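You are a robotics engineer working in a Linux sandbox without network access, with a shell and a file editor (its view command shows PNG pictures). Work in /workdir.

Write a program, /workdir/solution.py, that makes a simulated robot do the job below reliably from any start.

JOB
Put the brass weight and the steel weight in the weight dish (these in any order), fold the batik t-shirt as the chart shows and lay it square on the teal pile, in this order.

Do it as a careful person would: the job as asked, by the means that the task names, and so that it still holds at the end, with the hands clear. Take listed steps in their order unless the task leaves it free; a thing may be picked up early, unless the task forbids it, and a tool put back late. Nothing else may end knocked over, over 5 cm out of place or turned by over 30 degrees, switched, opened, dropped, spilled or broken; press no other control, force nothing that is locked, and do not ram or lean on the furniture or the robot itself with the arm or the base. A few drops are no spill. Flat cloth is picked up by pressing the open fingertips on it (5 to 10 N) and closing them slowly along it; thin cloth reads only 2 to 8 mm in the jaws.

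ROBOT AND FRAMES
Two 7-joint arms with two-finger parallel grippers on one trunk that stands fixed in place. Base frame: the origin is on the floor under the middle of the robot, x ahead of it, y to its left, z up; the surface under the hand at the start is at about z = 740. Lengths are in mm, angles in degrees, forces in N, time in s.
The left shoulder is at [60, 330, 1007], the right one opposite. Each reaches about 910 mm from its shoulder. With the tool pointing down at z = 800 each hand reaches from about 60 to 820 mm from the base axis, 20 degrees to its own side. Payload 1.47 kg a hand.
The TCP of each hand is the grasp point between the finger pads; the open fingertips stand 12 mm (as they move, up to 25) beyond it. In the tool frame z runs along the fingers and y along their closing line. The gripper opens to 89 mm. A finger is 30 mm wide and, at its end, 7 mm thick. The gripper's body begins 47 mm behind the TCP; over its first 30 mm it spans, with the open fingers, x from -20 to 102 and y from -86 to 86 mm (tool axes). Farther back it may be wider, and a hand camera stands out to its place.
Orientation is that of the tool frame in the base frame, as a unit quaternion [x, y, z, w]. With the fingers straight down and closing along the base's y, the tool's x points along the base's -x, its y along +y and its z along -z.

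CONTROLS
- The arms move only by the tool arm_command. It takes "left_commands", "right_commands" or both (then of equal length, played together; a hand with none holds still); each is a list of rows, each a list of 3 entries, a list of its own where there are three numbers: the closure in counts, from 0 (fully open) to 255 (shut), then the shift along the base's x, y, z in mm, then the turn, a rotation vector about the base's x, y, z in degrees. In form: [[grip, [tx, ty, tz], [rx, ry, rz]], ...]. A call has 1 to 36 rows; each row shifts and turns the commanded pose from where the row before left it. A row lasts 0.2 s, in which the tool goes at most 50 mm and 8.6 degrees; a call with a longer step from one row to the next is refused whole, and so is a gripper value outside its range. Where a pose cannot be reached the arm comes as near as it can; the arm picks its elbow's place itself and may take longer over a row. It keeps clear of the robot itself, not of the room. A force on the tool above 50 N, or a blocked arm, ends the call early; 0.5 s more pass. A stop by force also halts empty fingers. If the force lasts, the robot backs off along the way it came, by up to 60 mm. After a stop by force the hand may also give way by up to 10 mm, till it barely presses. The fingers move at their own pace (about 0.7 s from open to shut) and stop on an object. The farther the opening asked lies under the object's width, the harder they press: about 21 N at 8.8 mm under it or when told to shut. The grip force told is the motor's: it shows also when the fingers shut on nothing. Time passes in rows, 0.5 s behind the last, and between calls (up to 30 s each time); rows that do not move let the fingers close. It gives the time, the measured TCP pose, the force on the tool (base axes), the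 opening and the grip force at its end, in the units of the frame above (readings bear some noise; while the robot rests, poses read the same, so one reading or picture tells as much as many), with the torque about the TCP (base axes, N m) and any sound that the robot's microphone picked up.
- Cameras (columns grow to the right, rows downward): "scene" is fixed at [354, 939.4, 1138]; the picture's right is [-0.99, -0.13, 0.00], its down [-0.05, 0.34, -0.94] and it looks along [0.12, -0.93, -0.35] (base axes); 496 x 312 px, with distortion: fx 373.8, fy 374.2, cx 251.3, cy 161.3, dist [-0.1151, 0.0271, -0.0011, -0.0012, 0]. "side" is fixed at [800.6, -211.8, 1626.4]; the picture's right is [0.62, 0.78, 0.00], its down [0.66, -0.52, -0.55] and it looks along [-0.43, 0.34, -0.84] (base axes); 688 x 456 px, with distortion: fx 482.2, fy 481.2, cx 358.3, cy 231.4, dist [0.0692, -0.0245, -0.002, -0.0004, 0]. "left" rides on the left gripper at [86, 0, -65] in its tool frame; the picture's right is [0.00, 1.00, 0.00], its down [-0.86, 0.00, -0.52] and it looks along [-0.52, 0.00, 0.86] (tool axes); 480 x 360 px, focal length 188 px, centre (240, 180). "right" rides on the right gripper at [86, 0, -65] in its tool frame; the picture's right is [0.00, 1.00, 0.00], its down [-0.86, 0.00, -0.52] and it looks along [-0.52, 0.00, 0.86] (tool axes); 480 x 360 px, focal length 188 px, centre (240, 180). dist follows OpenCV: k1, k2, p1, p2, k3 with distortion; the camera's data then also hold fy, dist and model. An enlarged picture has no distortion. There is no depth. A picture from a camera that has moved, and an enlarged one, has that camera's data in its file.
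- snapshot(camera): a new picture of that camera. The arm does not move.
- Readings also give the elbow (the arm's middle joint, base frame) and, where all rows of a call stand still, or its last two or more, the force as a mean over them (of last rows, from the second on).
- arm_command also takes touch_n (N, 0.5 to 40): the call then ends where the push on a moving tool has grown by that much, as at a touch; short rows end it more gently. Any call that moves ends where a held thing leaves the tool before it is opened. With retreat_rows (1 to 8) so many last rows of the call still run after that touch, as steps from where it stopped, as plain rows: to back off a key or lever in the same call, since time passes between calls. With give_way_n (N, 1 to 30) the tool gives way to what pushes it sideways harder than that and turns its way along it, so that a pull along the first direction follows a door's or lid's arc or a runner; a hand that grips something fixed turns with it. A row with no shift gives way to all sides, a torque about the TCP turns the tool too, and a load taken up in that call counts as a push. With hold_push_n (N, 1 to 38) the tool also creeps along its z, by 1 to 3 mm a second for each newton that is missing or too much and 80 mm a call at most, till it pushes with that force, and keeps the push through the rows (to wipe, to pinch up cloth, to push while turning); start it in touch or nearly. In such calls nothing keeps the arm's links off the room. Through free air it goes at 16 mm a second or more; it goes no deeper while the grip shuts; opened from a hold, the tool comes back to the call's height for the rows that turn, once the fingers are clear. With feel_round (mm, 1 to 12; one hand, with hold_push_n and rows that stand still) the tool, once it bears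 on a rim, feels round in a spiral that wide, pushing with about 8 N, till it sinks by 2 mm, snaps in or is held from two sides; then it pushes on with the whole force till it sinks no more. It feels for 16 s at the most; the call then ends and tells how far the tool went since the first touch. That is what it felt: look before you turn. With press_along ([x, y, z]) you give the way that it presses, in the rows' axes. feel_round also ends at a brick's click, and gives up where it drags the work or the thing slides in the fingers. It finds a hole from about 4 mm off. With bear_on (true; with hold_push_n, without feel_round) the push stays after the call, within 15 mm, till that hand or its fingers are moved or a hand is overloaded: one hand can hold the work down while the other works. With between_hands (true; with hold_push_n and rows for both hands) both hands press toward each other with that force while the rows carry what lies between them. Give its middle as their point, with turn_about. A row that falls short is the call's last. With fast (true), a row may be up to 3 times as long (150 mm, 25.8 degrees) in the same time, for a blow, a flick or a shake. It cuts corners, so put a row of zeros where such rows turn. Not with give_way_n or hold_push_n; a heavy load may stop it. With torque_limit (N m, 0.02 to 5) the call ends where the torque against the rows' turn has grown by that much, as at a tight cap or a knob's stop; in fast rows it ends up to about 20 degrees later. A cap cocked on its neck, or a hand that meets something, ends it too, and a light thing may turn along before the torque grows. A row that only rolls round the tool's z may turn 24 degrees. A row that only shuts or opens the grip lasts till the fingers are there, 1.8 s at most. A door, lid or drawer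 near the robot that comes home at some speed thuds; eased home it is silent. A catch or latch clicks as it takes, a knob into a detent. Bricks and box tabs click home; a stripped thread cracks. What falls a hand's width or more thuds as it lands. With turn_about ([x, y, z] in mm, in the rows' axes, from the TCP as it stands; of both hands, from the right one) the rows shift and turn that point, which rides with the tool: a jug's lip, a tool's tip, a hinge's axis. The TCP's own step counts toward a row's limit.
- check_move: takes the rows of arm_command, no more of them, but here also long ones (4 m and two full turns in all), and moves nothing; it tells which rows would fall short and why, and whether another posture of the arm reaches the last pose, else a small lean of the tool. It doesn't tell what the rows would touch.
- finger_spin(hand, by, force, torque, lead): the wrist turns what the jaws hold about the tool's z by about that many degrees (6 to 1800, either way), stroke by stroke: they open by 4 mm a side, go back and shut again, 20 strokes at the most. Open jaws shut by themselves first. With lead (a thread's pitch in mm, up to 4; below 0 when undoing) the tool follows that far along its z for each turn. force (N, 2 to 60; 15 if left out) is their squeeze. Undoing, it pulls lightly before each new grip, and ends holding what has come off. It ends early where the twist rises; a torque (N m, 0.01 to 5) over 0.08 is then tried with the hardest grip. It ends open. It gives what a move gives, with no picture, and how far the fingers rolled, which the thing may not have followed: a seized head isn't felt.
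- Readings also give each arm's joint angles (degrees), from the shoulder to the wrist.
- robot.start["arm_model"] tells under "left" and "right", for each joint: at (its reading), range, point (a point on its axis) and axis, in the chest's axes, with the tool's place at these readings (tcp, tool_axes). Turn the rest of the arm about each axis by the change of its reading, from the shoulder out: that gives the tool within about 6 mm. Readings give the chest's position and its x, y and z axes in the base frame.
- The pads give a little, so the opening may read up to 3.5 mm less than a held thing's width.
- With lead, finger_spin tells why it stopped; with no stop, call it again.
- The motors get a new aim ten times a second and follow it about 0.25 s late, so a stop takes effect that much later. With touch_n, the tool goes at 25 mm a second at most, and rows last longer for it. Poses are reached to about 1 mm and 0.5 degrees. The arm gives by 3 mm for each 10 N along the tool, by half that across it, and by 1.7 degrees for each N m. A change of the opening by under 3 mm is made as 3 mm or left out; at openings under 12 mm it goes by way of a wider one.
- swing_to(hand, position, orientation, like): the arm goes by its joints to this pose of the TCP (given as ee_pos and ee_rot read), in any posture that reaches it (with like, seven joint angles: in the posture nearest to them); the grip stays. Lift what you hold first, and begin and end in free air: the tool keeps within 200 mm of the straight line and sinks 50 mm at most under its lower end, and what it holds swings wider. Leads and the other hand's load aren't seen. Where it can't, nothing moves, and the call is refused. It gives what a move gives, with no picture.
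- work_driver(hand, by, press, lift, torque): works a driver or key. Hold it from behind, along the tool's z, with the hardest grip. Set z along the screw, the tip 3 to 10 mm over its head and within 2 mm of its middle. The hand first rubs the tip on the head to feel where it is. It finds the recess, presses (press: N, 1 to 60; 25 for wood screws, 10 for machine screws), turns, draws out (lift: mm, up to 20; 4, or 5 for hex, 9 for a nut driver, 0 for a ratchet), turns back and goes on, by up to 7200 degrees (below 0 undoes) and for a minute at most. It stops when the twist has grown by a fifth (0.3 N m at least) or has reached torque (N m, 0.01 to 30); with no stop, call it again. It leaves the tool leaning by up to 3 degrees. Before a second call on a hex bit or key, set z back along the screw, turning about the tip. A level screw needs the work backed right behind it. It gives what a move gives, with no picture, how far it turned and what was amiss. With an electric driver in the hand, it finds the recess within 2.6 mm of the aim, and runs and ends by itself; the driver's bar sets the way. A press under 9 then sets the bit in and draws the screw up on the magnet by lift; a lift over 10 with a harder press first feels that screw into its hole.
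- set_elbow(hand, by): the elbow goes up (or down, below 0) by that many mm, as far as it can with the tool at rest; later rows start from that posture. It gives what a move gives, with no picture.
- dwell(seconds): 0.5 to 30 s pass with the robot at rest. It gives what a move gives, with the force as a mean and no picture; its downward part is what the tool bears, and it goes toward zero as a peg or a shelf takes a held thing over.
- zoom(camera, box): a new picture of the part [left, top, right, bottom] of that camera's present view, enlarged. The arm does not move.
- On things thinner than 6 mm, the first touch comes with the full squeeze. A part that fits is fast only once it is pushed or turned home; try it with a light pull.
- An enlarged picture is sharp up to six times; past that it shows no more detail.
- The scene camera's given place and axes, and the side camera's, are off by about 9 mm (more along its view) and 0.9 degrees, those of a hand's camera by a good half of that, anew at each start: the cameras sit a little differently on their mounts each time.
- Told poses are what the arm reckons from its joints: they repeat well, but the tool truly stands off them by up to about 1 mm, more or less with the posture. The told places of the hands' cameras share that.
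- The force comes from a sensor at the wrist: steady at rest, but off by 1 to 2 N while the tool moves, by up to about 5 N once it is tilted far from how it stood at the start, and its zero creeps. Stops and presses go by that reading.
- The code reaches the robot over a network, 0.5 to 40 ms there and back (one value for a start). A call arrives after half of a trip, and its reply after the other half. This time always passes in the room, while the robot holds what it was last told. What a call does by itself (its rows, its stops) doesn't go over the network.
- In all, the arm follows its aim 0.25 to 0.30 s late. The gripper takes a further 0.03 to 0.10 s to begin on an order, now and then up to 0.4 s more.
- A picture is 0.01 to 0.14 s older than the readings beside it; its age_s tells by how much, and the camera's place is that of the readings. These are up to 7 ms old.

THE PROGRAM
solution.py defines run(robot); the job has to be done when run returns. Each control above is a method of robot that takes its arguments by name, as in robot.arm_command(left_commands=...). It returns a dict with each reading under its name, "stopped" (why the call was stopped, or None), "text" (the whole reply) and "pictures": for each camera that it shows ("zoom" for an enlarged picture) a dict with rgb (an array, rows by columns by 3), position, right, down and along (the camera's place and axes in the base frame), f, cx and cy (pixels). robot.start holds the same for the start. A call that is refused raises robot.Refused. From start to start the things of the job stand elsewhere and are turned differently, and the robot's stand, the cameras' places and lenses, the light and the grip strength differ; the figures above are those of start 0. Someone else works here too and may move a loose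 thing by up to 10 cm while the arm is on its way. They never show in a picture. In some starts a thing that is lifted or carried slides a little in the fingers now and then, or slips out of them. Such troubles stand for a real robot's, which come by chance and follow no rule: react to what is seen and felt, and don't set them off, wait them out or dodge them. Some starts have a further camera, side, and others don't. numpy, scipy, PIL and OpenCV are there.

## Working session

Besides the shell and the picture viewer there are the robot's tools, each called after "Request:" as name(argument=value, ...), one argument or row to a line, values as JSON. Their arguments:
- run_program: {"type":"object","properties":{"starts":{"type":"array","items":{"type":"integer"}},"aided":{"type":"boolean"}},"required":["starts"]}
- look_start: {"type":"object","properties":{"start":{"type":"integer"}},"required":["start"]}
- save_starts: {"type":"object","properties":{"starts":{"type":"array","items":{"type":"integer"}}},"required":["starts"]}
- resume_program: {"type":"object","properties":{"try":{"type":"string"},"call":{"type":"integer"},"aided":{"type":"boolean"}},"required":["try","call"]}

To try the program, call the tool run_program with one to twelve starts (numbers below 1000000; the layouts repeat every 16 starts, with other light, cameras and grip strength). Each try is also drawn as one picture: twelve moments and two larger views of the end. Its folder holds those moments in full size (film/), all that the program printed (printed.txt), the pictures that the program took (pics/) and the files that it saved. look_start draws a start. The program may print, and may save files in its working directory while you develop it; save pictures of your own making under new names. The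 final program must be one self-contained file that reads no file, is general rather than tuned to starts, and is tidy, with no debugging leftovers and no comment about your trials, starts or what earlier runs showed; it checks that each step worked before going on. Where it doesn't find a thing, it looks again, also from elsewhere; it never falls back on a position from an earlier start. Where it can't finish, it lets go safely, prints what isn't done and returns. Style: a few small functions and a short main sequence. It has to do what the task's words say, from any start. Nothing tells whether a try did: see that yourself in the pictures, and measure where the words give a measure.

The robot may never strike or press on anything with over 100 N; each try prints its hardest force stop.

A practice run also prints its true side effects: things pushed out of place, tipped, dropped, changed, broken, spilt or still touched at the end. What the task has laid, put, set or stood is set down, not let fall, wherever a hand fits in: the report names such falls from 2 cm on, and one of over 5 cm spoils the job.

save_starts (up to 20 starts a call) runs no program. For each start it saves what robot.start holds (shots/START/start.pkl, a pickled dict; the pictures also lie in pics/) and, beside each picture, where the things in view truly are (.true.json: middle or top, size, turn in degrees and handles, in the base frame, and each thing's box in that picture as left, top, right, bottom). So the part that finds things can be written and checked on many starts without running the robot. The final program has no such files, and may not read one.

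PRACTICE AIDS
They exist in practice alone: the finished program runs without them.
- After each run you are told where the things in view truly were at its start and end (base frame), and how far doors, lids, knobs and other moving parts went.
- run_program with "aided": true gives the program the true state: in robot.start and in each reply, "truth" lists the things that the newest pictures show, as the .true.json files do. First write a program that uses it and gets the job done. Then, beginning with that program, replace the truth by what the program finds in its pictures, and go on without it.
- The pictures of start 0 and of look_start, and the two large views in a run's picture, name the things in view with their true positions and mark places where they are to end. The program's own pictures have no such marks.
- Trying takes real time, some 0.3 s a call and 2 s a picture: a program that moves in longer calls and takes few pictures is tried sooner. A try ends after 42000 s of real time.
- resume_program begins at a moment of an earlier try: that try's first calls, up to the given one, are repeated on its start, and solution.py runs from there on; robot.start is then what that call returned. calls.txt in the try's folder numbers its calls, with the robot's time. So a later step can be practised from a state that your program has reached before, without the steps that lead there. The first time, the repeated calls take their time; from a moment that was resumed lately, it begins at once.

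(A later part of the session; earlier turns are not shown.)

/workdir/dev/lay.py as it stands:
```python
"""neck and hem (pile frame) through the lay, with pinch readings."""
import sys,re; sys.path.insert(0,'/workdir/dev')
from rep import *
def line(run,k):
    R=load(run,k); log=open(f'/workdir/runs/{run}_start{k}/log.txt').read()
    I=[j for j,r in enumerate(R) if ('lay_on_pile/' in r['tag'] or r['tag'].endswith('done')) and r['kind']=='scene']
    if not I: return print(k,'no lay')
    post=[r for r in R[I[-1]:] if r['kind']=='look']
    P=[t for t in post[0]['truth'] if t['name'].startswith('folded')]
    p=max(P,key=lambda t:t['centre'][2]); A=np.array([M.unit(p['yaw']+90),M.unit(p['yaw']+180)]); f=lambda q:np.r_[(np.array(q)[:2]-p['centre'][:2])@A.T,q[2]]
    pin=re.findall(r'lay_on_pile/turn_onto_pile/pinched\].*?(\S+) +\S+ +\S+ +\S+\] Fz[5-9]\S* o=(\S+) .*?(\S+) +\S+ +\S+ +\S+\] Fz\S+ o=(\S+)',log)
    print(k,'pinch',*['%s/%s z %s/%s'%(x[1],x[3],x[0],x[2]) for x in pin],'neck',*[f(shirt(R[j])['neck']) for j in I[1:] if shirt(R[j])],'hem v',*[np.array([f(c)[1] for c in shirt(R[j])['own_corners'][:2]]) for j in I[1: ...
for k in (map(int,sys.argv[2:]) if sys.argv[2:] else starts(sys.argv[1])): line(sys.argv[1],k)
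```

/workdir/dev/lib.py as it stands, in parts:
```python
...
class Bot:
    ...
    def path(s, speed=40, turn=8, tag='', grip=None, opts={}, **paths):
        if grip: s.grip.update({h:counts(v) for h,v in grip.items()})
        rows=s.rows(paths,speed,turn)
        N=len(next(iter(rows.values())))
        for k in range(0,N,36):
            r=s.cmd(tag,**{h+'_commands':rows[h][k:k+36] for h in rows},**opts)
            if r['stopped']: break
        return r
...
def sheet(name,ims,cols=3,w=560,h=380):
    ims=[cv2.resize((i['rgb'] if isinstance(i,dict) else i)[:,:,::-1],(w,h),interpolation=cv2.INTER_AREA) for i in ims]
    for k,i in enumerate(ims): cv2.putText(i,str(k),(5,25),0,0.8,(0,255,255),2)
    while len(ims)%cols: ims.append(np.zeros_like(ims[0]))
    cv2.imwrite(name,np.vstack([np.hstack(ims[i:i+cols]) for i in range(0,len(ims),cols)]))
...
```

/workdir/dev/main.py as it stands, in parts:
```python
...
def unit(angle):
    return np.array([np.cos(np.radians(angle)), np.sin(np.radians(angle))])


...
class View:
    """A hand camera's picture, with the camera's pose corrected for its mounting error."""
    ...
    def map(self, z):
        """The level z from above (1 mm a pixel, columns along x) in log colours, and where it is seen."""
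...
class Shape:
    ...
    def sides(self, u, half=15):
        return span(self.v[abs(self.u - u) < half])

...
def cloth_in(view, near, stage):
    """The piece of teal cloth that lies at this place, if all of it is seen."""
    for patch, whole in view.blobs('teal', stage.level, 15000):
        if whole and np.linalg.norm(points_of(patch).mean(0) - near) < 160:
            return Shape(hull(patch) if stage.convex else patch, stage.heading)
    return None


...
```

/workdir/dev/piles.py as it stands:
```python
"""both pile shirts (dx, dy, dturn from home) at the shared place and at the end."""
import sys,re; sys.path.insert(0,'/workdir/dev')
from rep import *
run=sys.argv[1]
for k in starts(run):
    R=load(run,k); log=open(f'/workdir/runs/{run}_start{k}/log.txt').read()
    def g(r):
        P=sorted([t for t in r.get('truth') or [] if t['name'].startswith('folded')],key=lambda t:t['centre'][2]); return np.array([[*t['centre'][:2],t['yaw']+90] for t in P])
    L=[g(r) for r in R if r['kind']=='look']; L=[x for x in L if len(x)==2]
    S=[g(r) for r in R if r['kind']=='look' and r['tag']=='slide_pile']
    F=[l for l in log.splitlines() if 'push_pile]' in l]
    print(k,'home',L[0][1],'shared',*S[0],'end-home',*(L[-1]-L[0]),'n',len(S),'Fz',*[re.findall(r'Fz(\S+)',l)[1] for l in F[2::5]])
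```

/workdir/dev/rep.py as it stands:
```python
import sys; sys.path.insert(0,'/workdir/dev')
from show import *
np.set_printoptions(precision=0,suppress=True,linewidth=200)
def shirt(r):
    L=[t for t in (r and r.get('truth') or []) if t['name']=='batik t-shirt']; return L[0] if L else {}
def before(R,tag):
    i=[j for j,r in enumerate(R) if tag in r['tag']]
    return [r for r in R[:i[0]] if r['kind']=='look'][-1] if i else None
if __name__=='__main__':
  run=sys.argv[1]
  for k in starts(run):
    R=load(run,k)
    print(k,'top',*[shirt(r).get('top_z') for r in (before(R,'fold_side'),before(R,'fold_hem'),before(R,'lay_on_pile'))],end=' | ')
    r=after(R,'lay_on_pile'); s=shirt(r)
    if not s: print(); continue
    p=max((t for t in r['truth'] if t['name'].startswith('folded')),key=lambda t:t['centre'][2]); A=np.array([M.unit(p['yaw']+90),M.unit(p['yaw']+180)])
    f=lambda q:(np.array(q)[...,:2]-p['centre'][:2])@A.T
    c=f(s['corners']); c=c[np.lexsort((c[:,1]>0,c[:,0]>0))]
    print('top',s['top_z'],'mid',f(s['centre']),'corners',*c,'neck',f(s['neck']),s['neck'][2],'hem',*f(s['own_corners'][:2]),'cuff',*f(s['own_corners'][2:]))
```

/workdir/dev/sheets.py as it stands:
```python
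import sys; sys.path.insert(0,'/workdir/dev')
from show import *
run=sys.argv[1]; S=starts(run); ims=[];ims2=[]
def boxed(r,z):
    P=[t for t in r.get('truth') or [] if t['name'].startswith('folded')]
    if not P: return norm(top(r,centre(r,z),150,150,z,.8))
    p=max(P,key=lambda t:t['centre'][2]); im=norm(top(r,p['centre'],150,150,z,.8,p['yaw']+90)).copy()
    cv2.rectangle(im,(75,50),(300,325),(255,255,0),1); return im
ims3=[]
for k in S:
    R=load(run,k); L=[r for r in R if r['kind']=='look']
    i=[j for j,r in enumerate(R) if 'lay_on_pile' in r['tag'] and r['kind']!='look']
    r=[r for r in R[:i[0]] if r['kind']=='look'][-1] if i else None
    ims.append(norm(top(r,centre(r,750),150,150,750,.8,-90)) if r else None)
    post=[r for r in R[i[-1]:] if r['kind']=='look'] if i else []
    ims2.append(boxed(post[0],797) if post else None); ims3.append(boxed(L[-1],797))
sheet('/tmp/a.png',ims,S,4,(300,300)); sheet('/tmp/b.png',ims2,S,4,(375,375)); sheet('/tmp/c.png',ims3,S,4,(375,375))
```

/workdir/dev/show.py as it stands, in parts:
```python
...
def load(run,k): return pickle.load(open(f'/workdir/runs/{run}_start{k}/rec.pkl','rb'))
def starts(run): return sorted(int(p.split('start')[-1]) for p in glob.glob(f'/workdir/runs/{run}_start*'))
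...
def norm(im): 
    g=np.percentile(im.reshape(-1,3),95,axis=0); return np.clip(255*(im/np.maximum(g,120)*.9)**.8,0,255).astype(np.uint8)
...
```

Request:
run_program(
  starts=[312,313,314,315,316,317,318,319,320,321,322,323],
  aided=true,
)

```text
start 312: the program ran to its end; ended at 294 s after 182 calls; force stops 0; side effects: none; picture: runs/022_start312/film.png
truly, at the start (base frame, mm): brass weight middle [391.0, 174.0, 758.0], turned -78.0 degrees; weight dish top [340.0, 300.0, 745.0], turned -90.0 degrees; steel weight middle [328.0, -143.0, 760.0], turned -83.0 degrees; batik t-shirt middle [506.0, -30.0, 742.0], its own corners (two of the hem, then the upper outer ends) [[275.0, 137.0, 742.0], [275.0, -196.0, 743.0], [621.0, -282.0, 743.0], [621.0, 223.0, 743.0]], the middle of its top edge [709.0, -30.0, 742.0], 100% lying open; weight dish middle [340.0, 300.0, 751.0], turned -90.0 degrees; folded batik t-shirt middle [432.0, -450.0, 771.0], turned -80.0 degrees; folded batik t-shirt middle [443.0, -438.0, 750.0], turned -83.0 degrees; folding chart middle [880.0, -65.0, 873.0], turned -79.0 degrees
truly, at the end (base frame, mm): brass weight middle [342.0, 328.0, 763.0], turned -78.0 degrees; weight dish top [340.0, 300.0, 745.0], turned -90.0 degrees; steel weight middle [342.0, 271.0, 763.0], turned -83.0 degrees; batik t-shirt middle [416.0, -456.0, 793.0], its own corners (two of the hem, then the upper outer ends) [[519.0, -398.0, 793.0], [528.0, -499.0, 788.0], [436.0, -397.0, 791.0], [451.0, -502.0, 796.0]], the middle of its top edge [528.0, -448.0, 787.0], 28% lying open; folded batik t-shirt middle [427.0, -455.0, 771.0], turned -83.0 degrees; weight dish middle [340.0, 300.0, 751.0], turned -90.0 degrees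; folded batik t-shirt middle [438.0, -446.0, 750.0], turned -83.0 degrees

start 313: the program ran to its end; ended at 298 s after 182 calls; force stops 0; side effects: none; picture: runs/022_start313/film.png
truly, at the start (base frame, mm): brass weight middle [441.0, 124.0, 758.0], turned -69.0 degrees; weight dish top [340.0, 250.0, 745.0], turned -90.0 degrees; steel weight middle [372.0, -291.0, 758.0], turned -81.0 degrees; batik t-shirt middle [506.0, -80.0, 742.0], its own corners (two of the hem, then the upper outer ends) [[275.0, 87.0, 742.0], [275.0, -246.0, 742.0], [621.0, -332.0, 743.0], [621.0, 173.0, 743.0]], the middle of its top edge [709.0, -80.0, 742.0], 100% lying open; weight dish middle [340.0, 250.0, 751.0], turned -90.0 degrees
truly, at the end (base frame, mm): brass weight middle [340.0, 278.0, 763.0], turned -69.0 degrees; weight dish top [340.0, 250.0, 745.0], turned -90.0 degrees; steel weight middle [341.0, 223.0, 763.0], turned -81.0 degrees; batik t-shirt middle [465.0, -562.0, 792.0], its own corners (two of the hem, then the upper outer ends) [[579.0, -486.0, 791.0], [583.0, -600.0, 788.0], [489.0, -508.0, 791.0], [495.0, -617.0, 796.0]], the middle of its top edge [575.0, -558.0, 789.0], 28% lying open; folded batik t-shirt middle [480.0, -563.0, 771.0], turned -85.0 degrees; folded batik t-shirt middle [491.0, -556.0, 750.0], turned -85.0 degrees; weight dish middle [340.0, 250.0, 751.0], turned -90.0 degrees

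start 314: the program ran to its end; ended at 346 s after 209 calls; force stops 0; side effects: none; picture: runs/022_start314/film.png
truly, at the start (base frame, mm): brass weight middle [488.0, 170.0, 758.0], turned -114.0 degrees; weight dish top [390.0, 300.0, 745.0], turned -90.0 degrees; steel weight middle [380.0, -150.0, 760.0], turned -90.0 degrees; batik t-shirt middle [556.0, -30.0, 742.0], its own corners (two of the hem, then the upper outer ends) [[325.0, 136.0, 742.0], [325.0, -196.0, 743.0], [671.0, -282.0, 743.0], [671.0, 222.0, 743.0]], the middle of its top edge [759.0, -30.0, 742.0], 100% lying open; weight dish middle [390.0, 300.0, 751.0], turned -90.0 degrees
truly, at the end (base frame, mm): brass weight middle [390.0, 327.0, 763.0], turned -114.0 degrees; weight dish top [390.0, 300.0, 745.0], turned -90.0 degrees; steel weight middle [392.0, 272.0, 763.0], turned -98.0 degrees; batik t-shirt middle [460.0, -402.0, 792.0], its own corners (two of the hem, then the upper outer ends) [[556.0, -313.0, 788.0], [578.0, -433.0, 790.0], [470.0, -347.0, 791.0], [506.0, -449.0, 797.0]], the middle of its top edge [572.0, -378.0, 787.0], 28% lying open; folded batik t-shirt middle [469.0, -406.0, 771.0], turned -80.0 degrees; weight dish middle [390.0, 300.0, 751.0], turned -90.0 degrees; folded batik t-shirt middle [481.0, -397.0, 750.0], turned -80.0 degrees

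start 315: the program ran to its end; ended at 312 s after 190 calls; force stops 0; side effects: none; picture: runs/022_start315/film.png
truly, at the start (base frame, mm): brass weight middle [330.0, 40.0, 760.0], turned -90.0 degrees; weight dish top [340.0, 250.0, 745.0], turned -90.0 degrees; steel weight middle [405.0, -305.0, 758.0], turned -93.0 degrees; batik t-shirt middle [506.0, -80.0, 742.0], its own corners (two of the hem, then the upper outer ends) [[274.0, 87.0, 742.0], [275.0, -246.0, 742.0], [621.0, -332.0, 743.0], [621.0, 173.0, 743.0]], the middle of its top edge [709.0, -80.0, 742.0], 100% lying open; weight dish middle [340.0, 250.0, 751.0], turned -90.0 degrees; folded batik t-shirt middle [487.0, -479.0, 771.0], turned -103.0 degrees; folded batik t-shirt middle [496.0, -480.0, 750.0], turned -106.0 degrees
truly, at the end (base frame, mm): brass weight middle [342.0, 279.0, 763.0], turned -93.0 degrees; weight dish top [340.0, 250.0, 745.0], turned -90.0 degrees; steel weight middle [343.0, 222.0, 763.0], turned -93.0 degrees; batik t-shirt middle [477.0, -479.0, 793.0], its own corners (two of the hem, then the upper outer ends) [[595.0, -439.0, 792.0], [564.0, -556.0, 788.0], [514.0, -432.0, 791.0], [502.0, -541.0, 800.0]], the middle of its top edge [587.0, -513.0, 783.0], 29% lying open; folded batik t-shirt middle [480.0, -482.0, 771.0], turned -106.0 degrees; folded batik t-shirt middle [488.0, -485.0, 750.0], turned -107.0 degrees; weight dish middle [340.0, 250.0, 751.0], turned -90.0 degrees

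start 316: the program ran to its end; ended at 325 s after 192 calls; force stops 0; side effects: none; picture: runs/022_start316/film.png
truly, at the start (base frame, mm): brass weight middle [387.0, 69.0, 758.0], turned -106.0 degrees; weight dish top [390.0, 200.0, 745.0], turned -90.0 degrees; steel weight middle [384.0, -251.0, 760.0], turned -85.0 degrees; batik t-shirt middle [556.0, -130.0, 742.0], its own corners (two of the hem, then the upper outer ends) [[325.0, 37.0, 742.0], [325.0, -296.0, 743.0], [671.0, -382.0, 743.0], [671.0, 123.0, 743.0]], the middle of its top edge [759.0, -130.0, 742.0], 100% lying open; weight dish middle [390.0, 200.0, 751.0], turned -90.0 degrees; folded batik t-shirt middle [482.0, -565.0, 771.0], turned -61.0 degrees
truly, at the end (base frame, mm): brass weight middle [390.0, 228.0, 763.0], turned -107.0 degrees; weight dish top [390.0, 200.0, 745.0], turned -90.0 degrees; steel weight middle [389.0, 171.0, 763.0], turned -83.0 degrees; batik t-shirt middle [473.0, -568.0, 792.0], its own corners (two of the hem, then the upper outer ends) [[534.0, -455.0, 782.0], [595.0, -562.0, 787.0], [471.0, -514.0, 789.0], [527.0, -601.0, 796.0]], the middle of its top edge [573.0, -518.0, 783.0], 28% lying open; folded batik t-shirt middle [480.0, -571.0, 771.0], turned -63.0 degrees; folded batik t-shirt middle [488.0, -568.0, 750.0], turned -64.0 degrees; weight dish middle [390.0, 200.0, 751.0], turned -90.0 degrees

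start 317: the program ran to its end; ended at 328 s after 196 calls; force stops 0; side effects: none; picture: runs/022_start317/film.png
truly, at the start (base frame, mm): brass weight middle [446.0, 135.0, 758.0], turned -84.0 degrees; weight dish top [390.0, 250.0, 745.0], turned -90.0 degrees; steel weight middle [381.0, -200.0, 760.0], turned -81.0 degrees; batik t-shirt middle [556.0, -80.0, 742.0], its own corners (two of the hem, then the upper outer ends) [[325.0, 87.0, 742.0], [325.0, -246.0, 743.0], [671.0, -332.0, 743.0], [671.0, 173.0, 743.0]], the middle of its top edge [759.0, -80.0, 742.0], 100% lying open; weight dish middle [390.0, 250.0, 751.0], turned -90.0 degrees
truly, at the end (base frame, mm): brass weight middle [389.0, 278.0, 763.0], turned -84.0 degrees; weight dish top [390.0, 250.0, 745.0], turned -90.0 degrees; steel weight middle [390.0, 221.0, 763.0], turned -81.0 degrees; batik t-shirt middle [552.0, -537.0, 792.0], its own corners (two of the hem, then the upper outer ends) [[613.0, -422.0, 785.0], [666.0, -517.0, 788.0], [547.0, -475.0, 791.0], [604.0, -555.0, 796.0]], the middle of its top edge [653.0, -485.0, 785.0], 29% lying open; weight dish middle [390.0, 250.0, 751.0], turned -90.0 degrees; folded batik t-shirt middle [564.0, -539.0, 771.0], turned -64.0 degrees; folded batik t-shirt middle [570.0, -536.0, 750.0], turned -64.0 degrees

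start 318: the program ran to its end; ended at 323 s after 190 calls; force stops 0; side effects: none; picture: runs/022_start318/film.png
truly, at the start (base frame, mm): brass weight middle [381.0, 196.0, 758.0], turned -74.0 degrees; weight dish top [290.0, 300.0, 745.0], turned -90.0 degrees; steel weight middle [280.0, -150.0, 760.0], turned -90.0 degrees; batik t-shirt middle [456.0, -30.0, 742.0], its own corners (two of the hem, then the upper outer ends) [[225.0, 136.0, 742.0], [225.0, -196.0, 743.0], [571.0, -282.0, 743.0], [571.0, 222.0, 743.0]], the middle of its top edge [659.0, -30.0, 742.0], 100% lying open; weight dish middle [290.0, 300.0, 751.0], turned -90.0 degrees; folded batik t-shirt middle [441.0, -425.0, 771.0], turned -109.0 degrees; folded batik t-shirt middle [451.0, -423.0, 750.0], turned -112.0 degrees; folding chart middle [835.0, 47.0, 873.0], turned -78.0 degrees
truly, at the end (base frame, mm): brass weight middle [289.0, 329.0, 763.0], turned -74.0 degrees; weight dish top [290.0, 300.0, 745.0], turned -90.0 degrees; steel weight middle [290.0, 272.0, 763.0], turned -89.0 degrees; batik t-shirt middle [425.0, -420.0, 793.0], its own corners (two of the hem, then the upper outer ends) [[545.0, -421.0, 790.0], [495.0, -516.0, 789.0], [457.0, -386.0, 790.0], [430.0, -489.0, 799.0]], the middle of its top edge [535.0, -455.0, 786.0], 28% lying open; folded batik t-shirt middle [431.0, -426.0, 771.0], turned -113.0 degrees; folded batik t-shirt middle [439.0, -426.0, 750.0], turned -112.0 degrees; weight dish middle [290.0, 300.0, 751.0], turned -90.0 degrees

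start 319: the program ran to its end; ended at 318 s after 192 calls; force stops 0; side effects: none; picture: runs/022_start319/film.png
truly, at the start (base frame, mm): brass weight middle [483.0, 265.0, 758.0], turned -111.0 degrees; weight dish top [390.0, 350.0, 745.0], turned -90.0 degrees; steel weight middle [428.0, -196.0, 758.0], turned -64.0 degrees; batik t-shirt middle [556.0, 20.0, 742.0], its own corners (two of the hem, then the upper outer ends) [[325.0, 186.0, 742.0], [325.0, -146.0, 742.0], [671.0, -232.0, 743.0], [671.0, 272.0, 743.0]], the middle of its top edge [759.0, 20.0, 742.0], 100% lying open; weight dish middle [390.0, 350.0, 751.0], turned -90.0 degrees; folded batik t-shirt middle [550.0, -401.0, 771.0], turned -68.0 degrees; folded batik t-shirt middle [558.0, -394.0, 750.0], turned -70.0 degrees
truly, at the end (base frame, mm): brass weight middle [391.0, 377.0, 763.0], turned -112.0 degrees; weight dish top [390.0, 350.0, 745.0], turned -90.0 degrees; steel weight middle [392.0, 321.0, 763.0], turned -64.0 degrees; batik t-shirt middle [539.0, -407.0, 791.0], its own corners (two of the hem, then the upper outer ends) [[595.0, -261.0, 757.0], [649.0, -413.0, 792.0], [545.0, -348.0, 787.0], [596.0, -412.0, 794.0]], the middle of its top edge [649.0, -374.0, 783.0], 30% lying open; weight dish middle [390.0, 350.0, 751.0], turned -90.0 degrees; folded batik t-shirt middle [550.0, -408.0, 771.0], turned -71.0 degrees; folded batik t-shirt middle [559.0, -401.0, 750.0], turned -72.0 degrees

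start 320: the program ran to its end; ended at 314 s after 190 calls; force stops 0; side effects: none; picture: runs/022_start320/film.png
truly, at the start (base frame, mm): brass weight middle [390.0, 250.0, 758.0], turned -77.0 degrees; weight dish top [290.0, 350.0, 745.0], turned -90.0 degrees; steel weight middle [391.0, -211.0, 758.0], turned -109.0 degrees; batik t-shirt middle [456.0, 20.0, 742.0], its own corners (two of the hem, then the upper outer ends) [[224.0, 186.0, 742.0], [225.0, -146.0, 744.0], [571.0, -232.0, 743.0], [571.0, 272.0, 743.0]], the middle of its top edge [659.0, 20.0, 742.0], 100% lying open; weight dish middle [290.0, 350.0, 751.0], turned -90.0 degrees; folded batik t-shirt middle [345.0, -390.0, 771.0], turned -100.0 degrees
truly, at the end (base frame, mm): brass weight middle [289.0, 379.0, 763.0], turned -77.0 degrees; weight dish top [290.0, 350.0, 745.0], turned -90.0 degrees; steel weight middle [292.0, 323.0, 763.0], turned -111.0 degrees; batik t-shirt middle [337.0, -389.0, 792.0], its own corners (two of the hem, then the upper outer ends) [[460.0, -344.0, 790.0], [432.0, -472.0, 792.0], [390.0, -363.0, 787.0], [361.0, -438.0, 795.0]], the middle of its top edge [441.0, -406.0, 787.0], 29% lying open; weight dish middle [290.0, 350.0, 751.0], turned -90.0 degrees; folded batik t-shirt middle [349.0, -390.0, 771.0], turned -101.0 degrees; folded batik t-shirt middle [358.0, -398.0, 750.0], turned -103.0 degrees

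start 321: the program ran to its end; ended at 337 s after 190 calls; force stops 0; side effects: none; picture: runs/022_start321/film.png
truly, at the start (base frame, mm): brass weight middle [386.0, -13.0, 760.0], turned -96.0 degrees; weight dish top [390.0, 200.0, 745.0], turned -90.0 degrees; steel weight middle [491.0, -357.0, 758.0], turned -71.0 degrees; batik t-shirt middle [556.0, -130.0, 742.0], its own corners (two of the hem, then the upper outer ends) [[324.0, 37.0, 742.0], [325.0, -296.0, 742.0], [671.0, -382.0, 743.0], [671.0, 123.0, 743.0]], the middle of its top edge [759.0, -130.0, 742.0], 100% lying open; weight dish middle [390.0, 200.0, 751.0], turned -90.0 degrees
truly, at the end (base frame, mm): brass weight middle [390.0, 229.0, 763.0], turned -97.0 degrees; weight dish top [390.0, 200.0, 745.0], turned -90.0 degrees; steel weight middle [388.0, 174.0, 763.0], turned -71.0 degrees; batik t-shirt middle [502.0, -592.0, 792.0], its own corners (two of the hem, then the upper outer ends) [[592.0, -502.0, 788.0], [618.0, -614.0, 787.0], [521.0, -534.0, 796.0], [544.0, -641.0, 796.0]], the middle of its top edge [614.0, -568.0, 783.0], 29% lying open; folded batik t-shirt middle [511.0, -598.0, 771.0], turned -79.0 degrees; folded batik t-shirt middle [522.0, -587.0, 750.0], turned -80.0 degrees; weight dish middle [390.0, 200.0, 751.0], turned -90.0 degrees

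start 322: the program ran to its end; ended at 294 s after 182 calls; force stops 0; side effects: none; picture: runs/022_start322/film.png
truly, at the start (base frame, mm): brass weight middle [275.0, -15.0, 760.0], turned -94.0 degrees; weight dish top [290.0, 200.0, 745.0], turned -90.0 degrees; steel weight middle [392.0, -367.0, 758.0], turned -105.0 degrees; batik t-shirt middle [456.0, -130.0, 742.0], its own corners (two of the hem, then the upper outer ends) [[224.0, 37.0, 742.0], [225.0, -296.0, 742.0], [571.0, -382.0, 743.0], [571.0, 123.0, 743.0]], the middle of its top edge [659.0, -130.0, 742.0], 100% lying open; folded batik t-shirt middle [446.0, -546.0, 771.0], turned -108.0 degrees; weight dish middle [290.0, 200.0, 751.0], turned -90.0 degrees; folded batik t-shirt middle [455.0, -544.0, 750.0], turned -111.0 degrees
truly, at the end (base frame, mm): brass weight middle [291.0, 227.0, 763.0], turned -95.0 degrees; weight dish top [290.0, 200.0, 745.0], turned -90.0 degrees; steel weight middle [289.0, 171.0, 763.0], turned -105.0 degrees; batik t-shirt middle [436.0, -545.0, 793.0], its own corners (two of the hem, then the upper outer ends) [[548.0, -533.0, 791.0], [517.0, -619.0, 790.0], [481.0, -497.0, 792.0], [453.0, -607.0, 798.0]], the middle of its top edge [546.0, -583.0, 782.0], 28% lying open; folded batik t-shirt middle [439.0, -549.0, 771.0], turned -111.0 degrees; folded batik t-shirt middle [448.0, -549.0, 750.0], turned -111.0 degrees; weight dish middle [290.0, 200.0, 751.0], turned -90.0 degrees

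start 323: the program ran to its end; ended at 316 s after 192 calls; force stops 0; side effects: none; picture: runs/022_start323/film.png
truly, at the start (base frame, mm): brass weight middle [279.0, 132.0, 760.0], turned -89.0 degrees; weight dish top [290.0, 350.0, 745.0], turned -90.0 degrees; steel weight middle [313.0, -195.0, 758.0], turned -89.0 degrees; batik t-shirt middle [456.0, 20.0, 742.0], its own corners (two of the hem, then the upper outer ends) [[224.0, 187.0, 742.0], [225.0, -146.0, 742.0], [571.0, -232.0, 743.0], [571.0, 273.0, 743.0]], the middle of its top edge [659.0, 20.0, 742.0], 100% lying open; weight dish middle [290.0, 350.0, 751.0], turned -90.0 degrees; folded batik t-shirt middle [471.0, -434.0, 771.0], turned -115.0 degrees; folded batik t-shirt middle [480.0, -429.0, 750.0], turned -118.0 degrees
truly, at the end (base frame, mm): brass weight middle [291.0, 377.0, 763.0], turned -89.0 degrees; weight dish top [290.0, 350.0, 745.0], turned -90.0 degrees; steel weight middle [292.0, 322.0, 763.0], turned -89.0 degrees; batik t-shirt middle [465.0, -431.0, 793.0], its own corners (two of the hem, then the upper outer ends) [[569.0, -444.0, 791.0], [543.0, -517.0, 786.0], [522.0, -400.0, 792.0], [484.0, -501.0, 796.0]], the middle of its top edge [573.0, -463.0, 786.0], 27% lying open; folded batik t-shirt middle [472.0, -437.0, 771.0], turned -117.0 degrees; weight dish middle [290.0, 350.0, 751.0], turned -90.0 degrees; folded batik t-shirt middle [479.0, -437.0, 750.0], turned -118.0 degrees
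```

```bash
cd /workdir; python dev/lay.py 022; python dev/piles.py 022; for k in $(seq 312 323); do echo -n "$k "; grep -h -E "^askew|^overhang|FAILED|Not done|SHORT" runs/022_start$k/log.txt | cut -c1-80 | tr '\n' ';'; echo; done; python dev/sheets.py 022
```

```text
312 pinch neck [168.  -3. 751.] [137.   0. 772.] [105.   1. 785.] [101.  -6. 787.] hem v [ 42. -50.] [ 47. -51.] [ 49. -55.]
313 pinch neck [168.   0. 754.] [136.   8. 776.] [104.   5. 789.] [ 96.  -3. 789.] hem v [ 53. -41.] [ 70. -38.] [ 69. -47.]
314 pinch neck [172.  -6. 748.] [144.  -1. 759.] [110.   4. 787.] [106.   9. 788.] hem v [ 55. -48.] [ 65. -47.] [ 75. -44.]
315 pinch neck [180.  -8. 746.] [146.  -6. 743.] [113.   4. 783.] [110.   0. 783.] hem v [ 58. -49.] [ 63. -53.] [ 78. -47.]
316 pinch neck [170.  -2. 751.] [139.  -1. 750.] [107.   5. 785.] [107.   7. 784.] hem v [ 67. -45.] [ 72. -44.] [ 83. -42.]
317 pinch neck [182. -13. 748.] [147.  -6. 749.] [111.  13. 784.] [103.   9. 786.] hem v [ 52. -40.] [ 62. -39.] [ 86. -25.]
318 pinch neck [177.  13. 753.] [138.  14. 764.] [106.  17. 788.] [107.  16. 787.] hem v [ 44. -49.] [ 48. -53.] [ 53. -54.]
319 pinch neck [181. -15. 745.] [134. -10. 753.] [114.   1. 782.] [104.  -1. 783.] hem v [ 78. -50.] [113. -45.] [121. -36.]
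320 pinch neck [164.   7. 752.] [137.  18. 763.] [108.   1. 786.] [ 93.   3. 787.] hem v [ 71. -54.] [ 77. -46.] [ 67. -65.]
321 pinch neck [173.  -4. 745.] [145.   2. 743.] [111.  15. 783.] [106.   9. 784.] hem v [ 51. -42.] [ 64. -42.] [ 81. -37.]
322 pinch neck [170.  -1. 746.] [143.   5. 748.] [111.   8. 782.] [112.   8. 782.] hem v [ 34. -34.] [ 49. -36.] [ 55. -37.]
323 pinch neck [170.  10. 752.] [133.  18. 772.] [101.  22. 787.] [102.  22. 786.] hem v [ 23. -34.] [ 33. -34.] [ 37. -40.]
312 home [ 432. -450.   10.] shared [ 430. -276.    2.] [ 418. -280.    2.] end-home [-5. -8.  0.] [-5. -5. -3.] n 2 Fz 0.0 0.0
313 home [ 479. -557.    8.] shared [ 468. -276.    2.] [ 456. -280.    2.] end-home [ 0. -9.  0.] [ 1. -6. -3.] n 2 Fz -0.9 0.5
314 home [ 473. -402.   12.] shared [ 466. -275.    2.] [ 454. -279.    3.] end-home [-2. -8.  0.] [-4. -4. -2.] n 2 Fz -0.1 -0.7
315 home [ 487. -479.  -13.] shared [ 491. -275.    2.] [ 480. -279.    2.] end-home [-8. -5. -1.] [-7. -3. -3.] n 2 Fz -0.3 -0.2
316 home [ 482. -565.   29.] shared [ 446. -276.    1.] [ 434. -280.    1.] end-home [ 0. -7.  0.] [-2. -6. -2.] n 3 Fz -0.2 -0.3
317 home [ 561. -534.   29.] shared [ 488. -275.    2.] [ 477. -279.    2.] end-home [ 3. -6.  0.] [ 3. -5. -3.] n 5 Fz 1.4 -0.8
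318 home [ 441. -425.  -19.] shared [ 472. -276.    2.] [ 461. -279.    2.] end-home [-12.  -3.   0.] [-10.  -1.  -4.] n 2 Fz 0.8 -1.0
319 home [ 550. -401.   22.] shared [ 515. -275.    1.] [ 504. -279.    2.] end-home [ 1. -7. -2.] [ 0. -7. -3.] n 3 Fz 0.4 0.7
320 home [ 345. -390.  -10.] shared [ 378. -276.    1.] [ 366. -280.    2.] end-home [ 3. -5.  0.] [ 4.  0. -1.] n 2 Fz 0.2 -0.6
321 home [ 514. -592.   14.] shared [ 485. -275.    2.] [ 474. -279.    2.] end-home [-2. -8. -1.] [-3. -6. -3.] n 2 Fz 0.1 0.1
322 home [ 446. -546.  -18.] shared [ 491. -276.    1.] [ 480. -280.    1.] end-home [-7. -5.  0.] [-7. -3. -3.] n 2 Fz -0.2 1.5
323 home [ 471. -434.  -25.] shared [ 490. -276.    2.] [ 479. -279.    3.] end-home [-1. -8.  0.] [ 1. -3. -2.] n 2 Fz 0.0 0.3
312 askew 0.0;askew 0.0;overhang [6.9 9.4];overhang [6.9 9.4];
313 askew 0.1;askew -1.3;overhang [ 6.7 10.5];overhang [ 6.7 10.5];
314 FAILED put_weights/carry_weight stopped in row 7 (left hand): the held thing lef;askew -1.5;askew -0.7;overhang [ 5.9 16.4];overhang [ 5.9 14.4];
315 askew -2.7;askew -0.3;overhang [10.8 15.4];overhang [10.8 13.1];
316 askew -3.0;askew -0.1;overhang [10.4 16.8];overhang [11.4 15.2];
317 askew -12.8;askew 5.7;overhang [ 7.8 18.2];overhang [ 7.8 14.7];
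318 askew 0.0;askew 0.0;overhang [ 6.8 13.5];overhang [6.1 7.3];
319 askew -3.9;askew -1.1;overhang [ 7.4 15. ];overhang [ 7.8 15.1];
320 askew 4.9;askew 0.2;overhang [ 9.6 19.6];overhang [10.2 14.6];
321 askew -4.2;askew -0.6;overhang [ 8.9 16.2];overhang [ 7.9 12. ];
322 askew -0.9;askew 0.1;overhang [11.4 10.6];overhang [11.4 10.6];
323 askew 0.0;askew 0.0;overhang [ 6.2 15.3];overhang [ 5.3 13.3];
```

View /tmp/b.png

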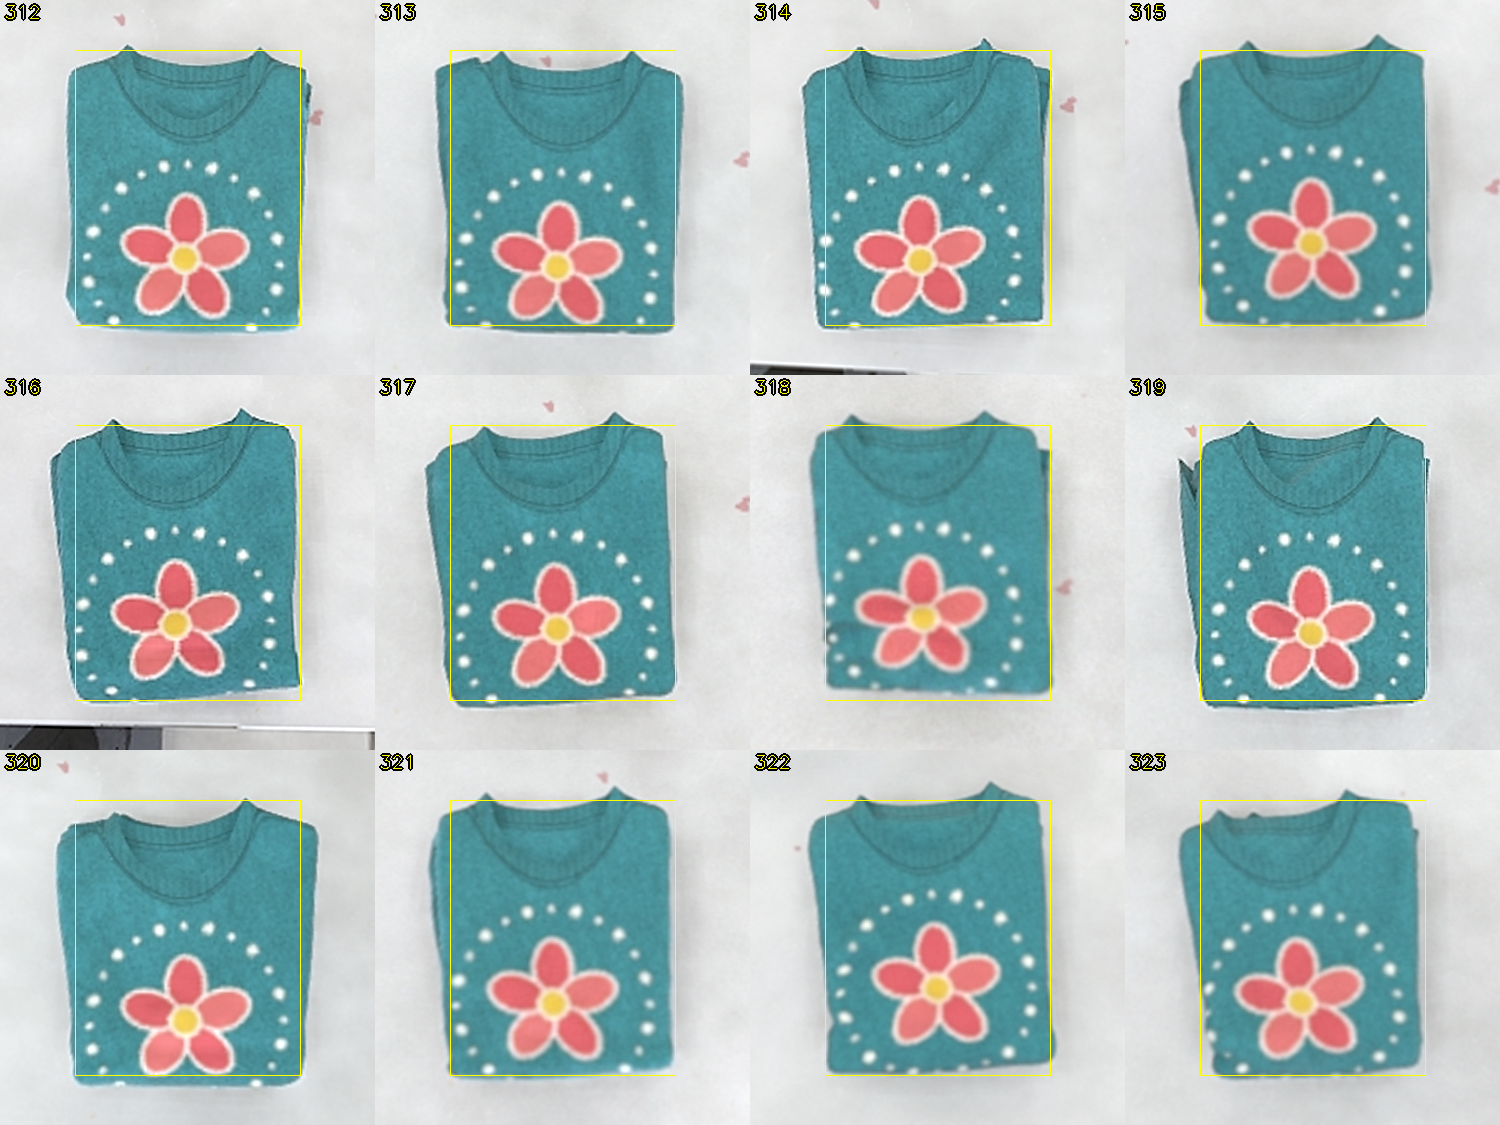

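```bash
cd /workdir; cat > dev/lay.py <<'E'
"""neck and hem (pile frame) through the lay, with pinch readings."""
import sys,re; sys.path.insert(0,'/workdir/dev')
from rep import *
V=lambda r:M.View(r['pic'],r['err'])
def line(run,k):
    R=load(run,k); log=open(f'/workdir/runs/{run}_start{k}/log.txt').read()
    I=[j for j,r in enumerate(R) if ('turn_onto_pile' in r['tag'] or r['tag'].endswith('done')) and r['kind']!='hand']
    if not I: return print(k,'no lay')
    post=[r for r in R[I[-1]:] if r['kind']=='look']
    P=[t for t in post[0]['truth'] if t['name'].startswith('folded')]
    p=max(P,key=lambda t:t['centre'][2]); A=np.array([M.unit(p['yaw']+90),M.unit(p['yaw']+180)]); f=lambda q:np.r_[(np.array(q)[:2]-p['centre'][:2])@A.T,q[2]]
    pin=[l for l in log.splitlines() if 'turn_onto_pile' in l and 'pinched]' in l][3::4]
    pre=[r for r in R[:I[0]] if r['kind']=='look'][-1]; b=shirt(pre)
    pk=M.cloth_in(V(pre),b['centre'][:2],M.PACKET); mid=pk.sides(pk.u.min()+50,25).mean(); h=mid-np.array(b['own_corners'])[:,:2]@pk.axes[1]
    s0=shirt(R[I[0]]); a=mid-np.array(s0['own_corners'])[:2,:2]@pk.axes[1] if s0 else ''
    S=[shirt(R[j]) for j in I[1:] if shirt(R[j])]
    st=M.cloth_in(V(post[0]),p['centre'][:2],M.STACK); q=(st.points-p['centre'][:2])@A.T
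    print(k,'pinch',*['/'.join(re.findall(r'o=(\S+)',l)) for l in pin],'w %.0f'%np.ptp(pk.sides(pk.u.min()+50,25)),'hem,cuff',h,'air',a,'L',np.array([f(s['own_corners'][0])[1] for s in S]),'R',np.array([f(s['own_corners'][1])[1] for s in S]))
    print('      neck u',np.array([f(s['neck'])[0] for s in S]),'v',np.array([f(s['neck'])[1] for s in S]),'outline',q.min(0),q.max(0),np.ptp(q,axis=0),'top',S[-1]['top_z'])
if __name__=='__main__':
  for k in (map(int,sys.argv[2:]) if sys.argv[2:] else starts(sys.argv[1])): line(sys.argv[1],k)
E
python dev/lay.py 022; python dev/lay.py 021 | grep pinch; grep -h "turn_onto_pile\] " runs/022_start3{12,14,19,20,21}/log.txt | awk 'NR%6==1' | cut -c1-220
python - <<'E'
import sys; sys.path.insert(0,'/workdir/dev')
from rep import *
ims=[];lab=[]
for k in starts('022'):
    R=load('022',k); L=[r for r in R if r['kind']=='look' and 'turn_onto_pile' in r['tag']]
    for r in L: ims.append(norm(r['pic']['rgb'])[:300,60:330]); lab.append(k)
sheet('/tmp/d.png',ims,lab,6,(270,300))
E
```

```text
312 pinch 8.4/8.9 w 190 hem,cuff [ 25. -34.  58. -52.] air [ 41. -45.] L [42. 47. 51. 49. 49. 46.] R [-50. -51. -52. -55. -55. -56.]
      neck u [168. 137. 134. 116. 105. 101.] v [-3.  0.  2.  1.  1. -6.] outline [-116.  -98.] [113.  98.] [229. 195.] top 813.0
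313 pinch 8.5/8.5 w 185 hem,cuff [ 25. -32.  60. -65.] air [ 60. -31.] L [53. 70. 74. 70. 69. 68.] R [-41. -38. -40. -45. -47. -46.]
      neck u [168. 136. 131. 114. 104.  96.] v [ 0.  8. 11.  6.  5. -3.] outline [-116.  -96.] [109. 101.] [225. 197.] top 814.0
314 pinch 8.4/7.9 w 185 hem,cuff [ 33. -40.  58. -62.] air [ 58. -37.] L [55. 65. 68. 73. 75. 77.] R [-48. -47. -48. -45. -44. -45.]
      neck u [172. 144. 141. 123. 110. 106.] v [-6. -1. -0.  4.  4.  9.] outline [-112.  -90.] [117. 108.] [230. 198.] top 815.0
315 pinch 7.7/7.9 w 182 hem,cuff [ 21. -30.  57. -63.] air [ 61. -42.] L [58. 63. 66. 75. 78. 77.] R [-49. -53. -53. -49. -47. -49.]
      neck u [180. 146. 142. 123. 113. 110.] v [-8. -6. -5.  2.  4.  0.] outline [-109.  -95.] [120. 106.] [230. 201.] top 814.0
316 pinch 8.8/9.7 w 188 hem,cuff [ 29. -32.  53. -60.] air [ 64. -41.] L [67. 72. 72. 82. 83. 84.] R [-45. -44. -46. -43. -42. -43.]
      neck u [170. 139. 138. 118. 107. 107.] v [-2. -1. -4.  4.  5.  7.] outline [-111.  -91.] [122. 109.] [234. 200.] top 815.0
317 pinch 7.7/8.8 w 187 hem,cuff [ 32. -19.  61. -54.] air [ 66. -28.] L [52. 62. 66. 88. 86. 86.] R [-40. -39. -38. -20. -25. -25.]
      neck u [182. 147. 145. 120. 111. 103.] v [-13.  -6.  -4.  18.  13.   9.] outline [-115.  -90.] [119. 109.] [234. 199.] top 812.0
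318 pinch 8.4/8.9 w 188 hem,cuff [ 33. -51.  44. -64.] air [ 55. -40.] L [44. 48. 51. 53. 53. 52.] R [-49. -53. -52. -54. -54. -55.]
      neck u [177. 138. 134. 118. 106. 107.] v [13. 14. 16. 17. 17. 16.] outline [-105.  -91.] [120. 102.] [225. 193.] top 817.0
319 pinch 8.0/8.8 w 183 hem,cuff [ 20. -23.  56. -64.] air [ 66. -37.] L [ 78. 113. 118. 122. 121. 120.] R [-50. -45. -45. -38. -36. -38.]
      neck u [181. 134. 134. 121. 114. 104.] v [-15. -10. -10.  -0.   1.  -1.] outline [-118.  -93.] [116. 106.] [233. 199.] top 812.0
320 pinch 7.6/8.4 w 185 hem,cuff [ 21. -38.  58. -56.] air [ 62. -40.] L [71. 77. 81. 69. 67. 68.] R [-54. -46. -46. -60. -65. -63.]
      neck u [164. 137. 134. 119. 108.  93.] v [ 7. 18. 19.  5.  1.  3.] outline [-119. -104.] [110. 105.] [229. 209.] top 812.0
321 pinch 8.1/8.8 w 189 hem,cuff [ 31. -33.  59. -61.] air [ 61. -37.] L [51. 64. 65. 78. 81. 81.] R [-42. -42. -44. -37. -37. -37.]
      neck u [173. 145. 141. 122. 111. 106.] v [-4.  2.  1. 13. 15.  9.] outline [-113.  -88.] [120. 106.] [233. 195.] top 813.0
322 pinch 8.1/8.5 w 181 hem,cuff [ 22. -22.  61. -61.] air [ 48. -25.] L [34. 49. 52. 55. 55. 55.] R [-34. -36. -35. -36. -37. -37.]
      neck u [170. 143. 142. 121. 111. 112.] v [-1.  5.  6.  8.  8.  8.] outline [-108.  -94.] [122. 103.] [231. 197.] top 813.0
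323 pinch 8.4/7.9 w 178 hem,cuff [ 11. -27.  55. -62.] air [ 31. -24.] L [23. 33. 38. 37. 37. 37.] R [-34. -34. -34. -40. -40. -40.]
      neck u [170. 133. 126. 112. 101. 102.] v [10. 18. 22. 21. 22. 22.] outline [-112.  -86.] [117. 106.] [229. 192.] top 816.0
300 pinch 7.4/8.6 w 186 hem,cuff [ 22. -24.  60. -60.] air [ 57. -34.] L [53. 57. 64. 65.] R [-41. -46. -48. -45.]
301 pinch 8.0/8.4 w 180 hem,cuff [  4. -37.  51. -70.] air [ 27. -38.] L [14. 28. 29. 29.] R [-42. -46. -53. -53.]
302 pinch 9.3/9.3 w 188 hem,cuff [ 38. -33.  60. -57.] air [ 53. -38.] L [45. 55. 57. 55.] R [-38. -43. -48. -50.]
303 pinch 8.5/7.6 w 183 hem,cuff [ 28. -19.  62. -60.] air [ 65. -31.] L [67. 76. 85. 85.] R [-44. -48. -47. -48.]
304 pinch 8.8/9.2 w 187 hem,cuff [ 24. -32.  59. -61.] air [ 52. -38.] L [55. 55. 54. 54.] R [-42. -43. -50. -50.]
305 pinch 8.8/8.3 w 182 hem,cuff [ 28. -25.  56. -62.] air [ 44. -23.] L [38. 55. 60. 60.] R [-26. -27. -33. -32.]
306 pinch 7.7/7.7 w 188 hem,cuff [ 26. -29.  58. -60.] air [ 59. -34.] L [55. 65. 71. 71.] R [-50. -51. -52. -52.]
307 pinch 8.8/8.4 w 186 hem,cuff [ 25. -30.  62. -60.] air [ 44. -44.] L [35. 41. 47. 47.] R [-52. -53. -59. -61.]
308 pinch 9.7/10.5 w 180 hem,cuff [ 23. -30.  59. -63.] air [ 57. -24.] L [54. 64. 66. 59.] R [-33. -29. -38. -42.]
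309 pinch 7.6/7.6 w 184 hem,cuff [ 20. -22.  59. -61.] air [ 75. -20.] L [79. 87. 84. 83.] R [-24. -27. -30. -33.]
310 pinch 8.1/8.1 w 186 hem,cuff [  5. -27.  51. -63.] air [ 39. -29.] L [35. 45. 47. 48.] R [-34. -32. -36. -35.]
311 pinch 9.6/8.3 w 183 hem,cuff [ 27. -36.  59. -59.] air [ 45. -28.] L [36. 48. 51. 52.] R [-32. -28. -32. -32.]
[lay_on_pile/turn_onto_pile] t=260 real=3520  | l [331.4 -56.4 990.7 167.6  15.2  -3.4] Fxy2,-0 Fz-0.6 o=7.6 | r [445.4 -84.2 988.7 168.   -9.9   2.1] Fxy-3,0 Fz-0.6 o=8.4
[lay_on_pile/turn_onto_pile] t=294 real=3315  | l [364.5 -44.9 991.7 178.   15.9  -0.4] Fxy5,-1 Fz-0.9 o=7.7 | r [486.9 -51.2 985.9 178.2 -10.7  -0.1] Fxy-5,0 Fz-1.0 o=7.7
[lay_on_pile/turn_onto_pile] t=261 real=3864  | l [359.5 -37.8 992.9 180.1  15.9  -0.2] Fxy3,-0 Fz-0.5 o=7.6 | r [479.3 -38.2 988.  180.6 -10.2   0.1] Fxy-3,-0 Fz0.1 o=8.4
[lay_on_pile/turn_onto_pile] t=262 real=3806  | l [318.7 -36.4 992.6 177.2  16.   -0.7] Fxy5,-0 Fz-0.1 o=7.2 | r [440.8 -43.5 987.6 177.6 -10.6   0.2] Fxy-5,0 Fz-0.4 o=7.6
[lay_on_pile/turn_onto_pile] t=280 real=3363  | l [369.  -44.2 991.4 177.6  16.1  -0.3] Fxy1,0 Fz0.0 o=7.5 | r [480.9 -50.6 988.3 177.9 -10.    0.3] Fxy-1,1 Fz-0.2 o=8.1
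```

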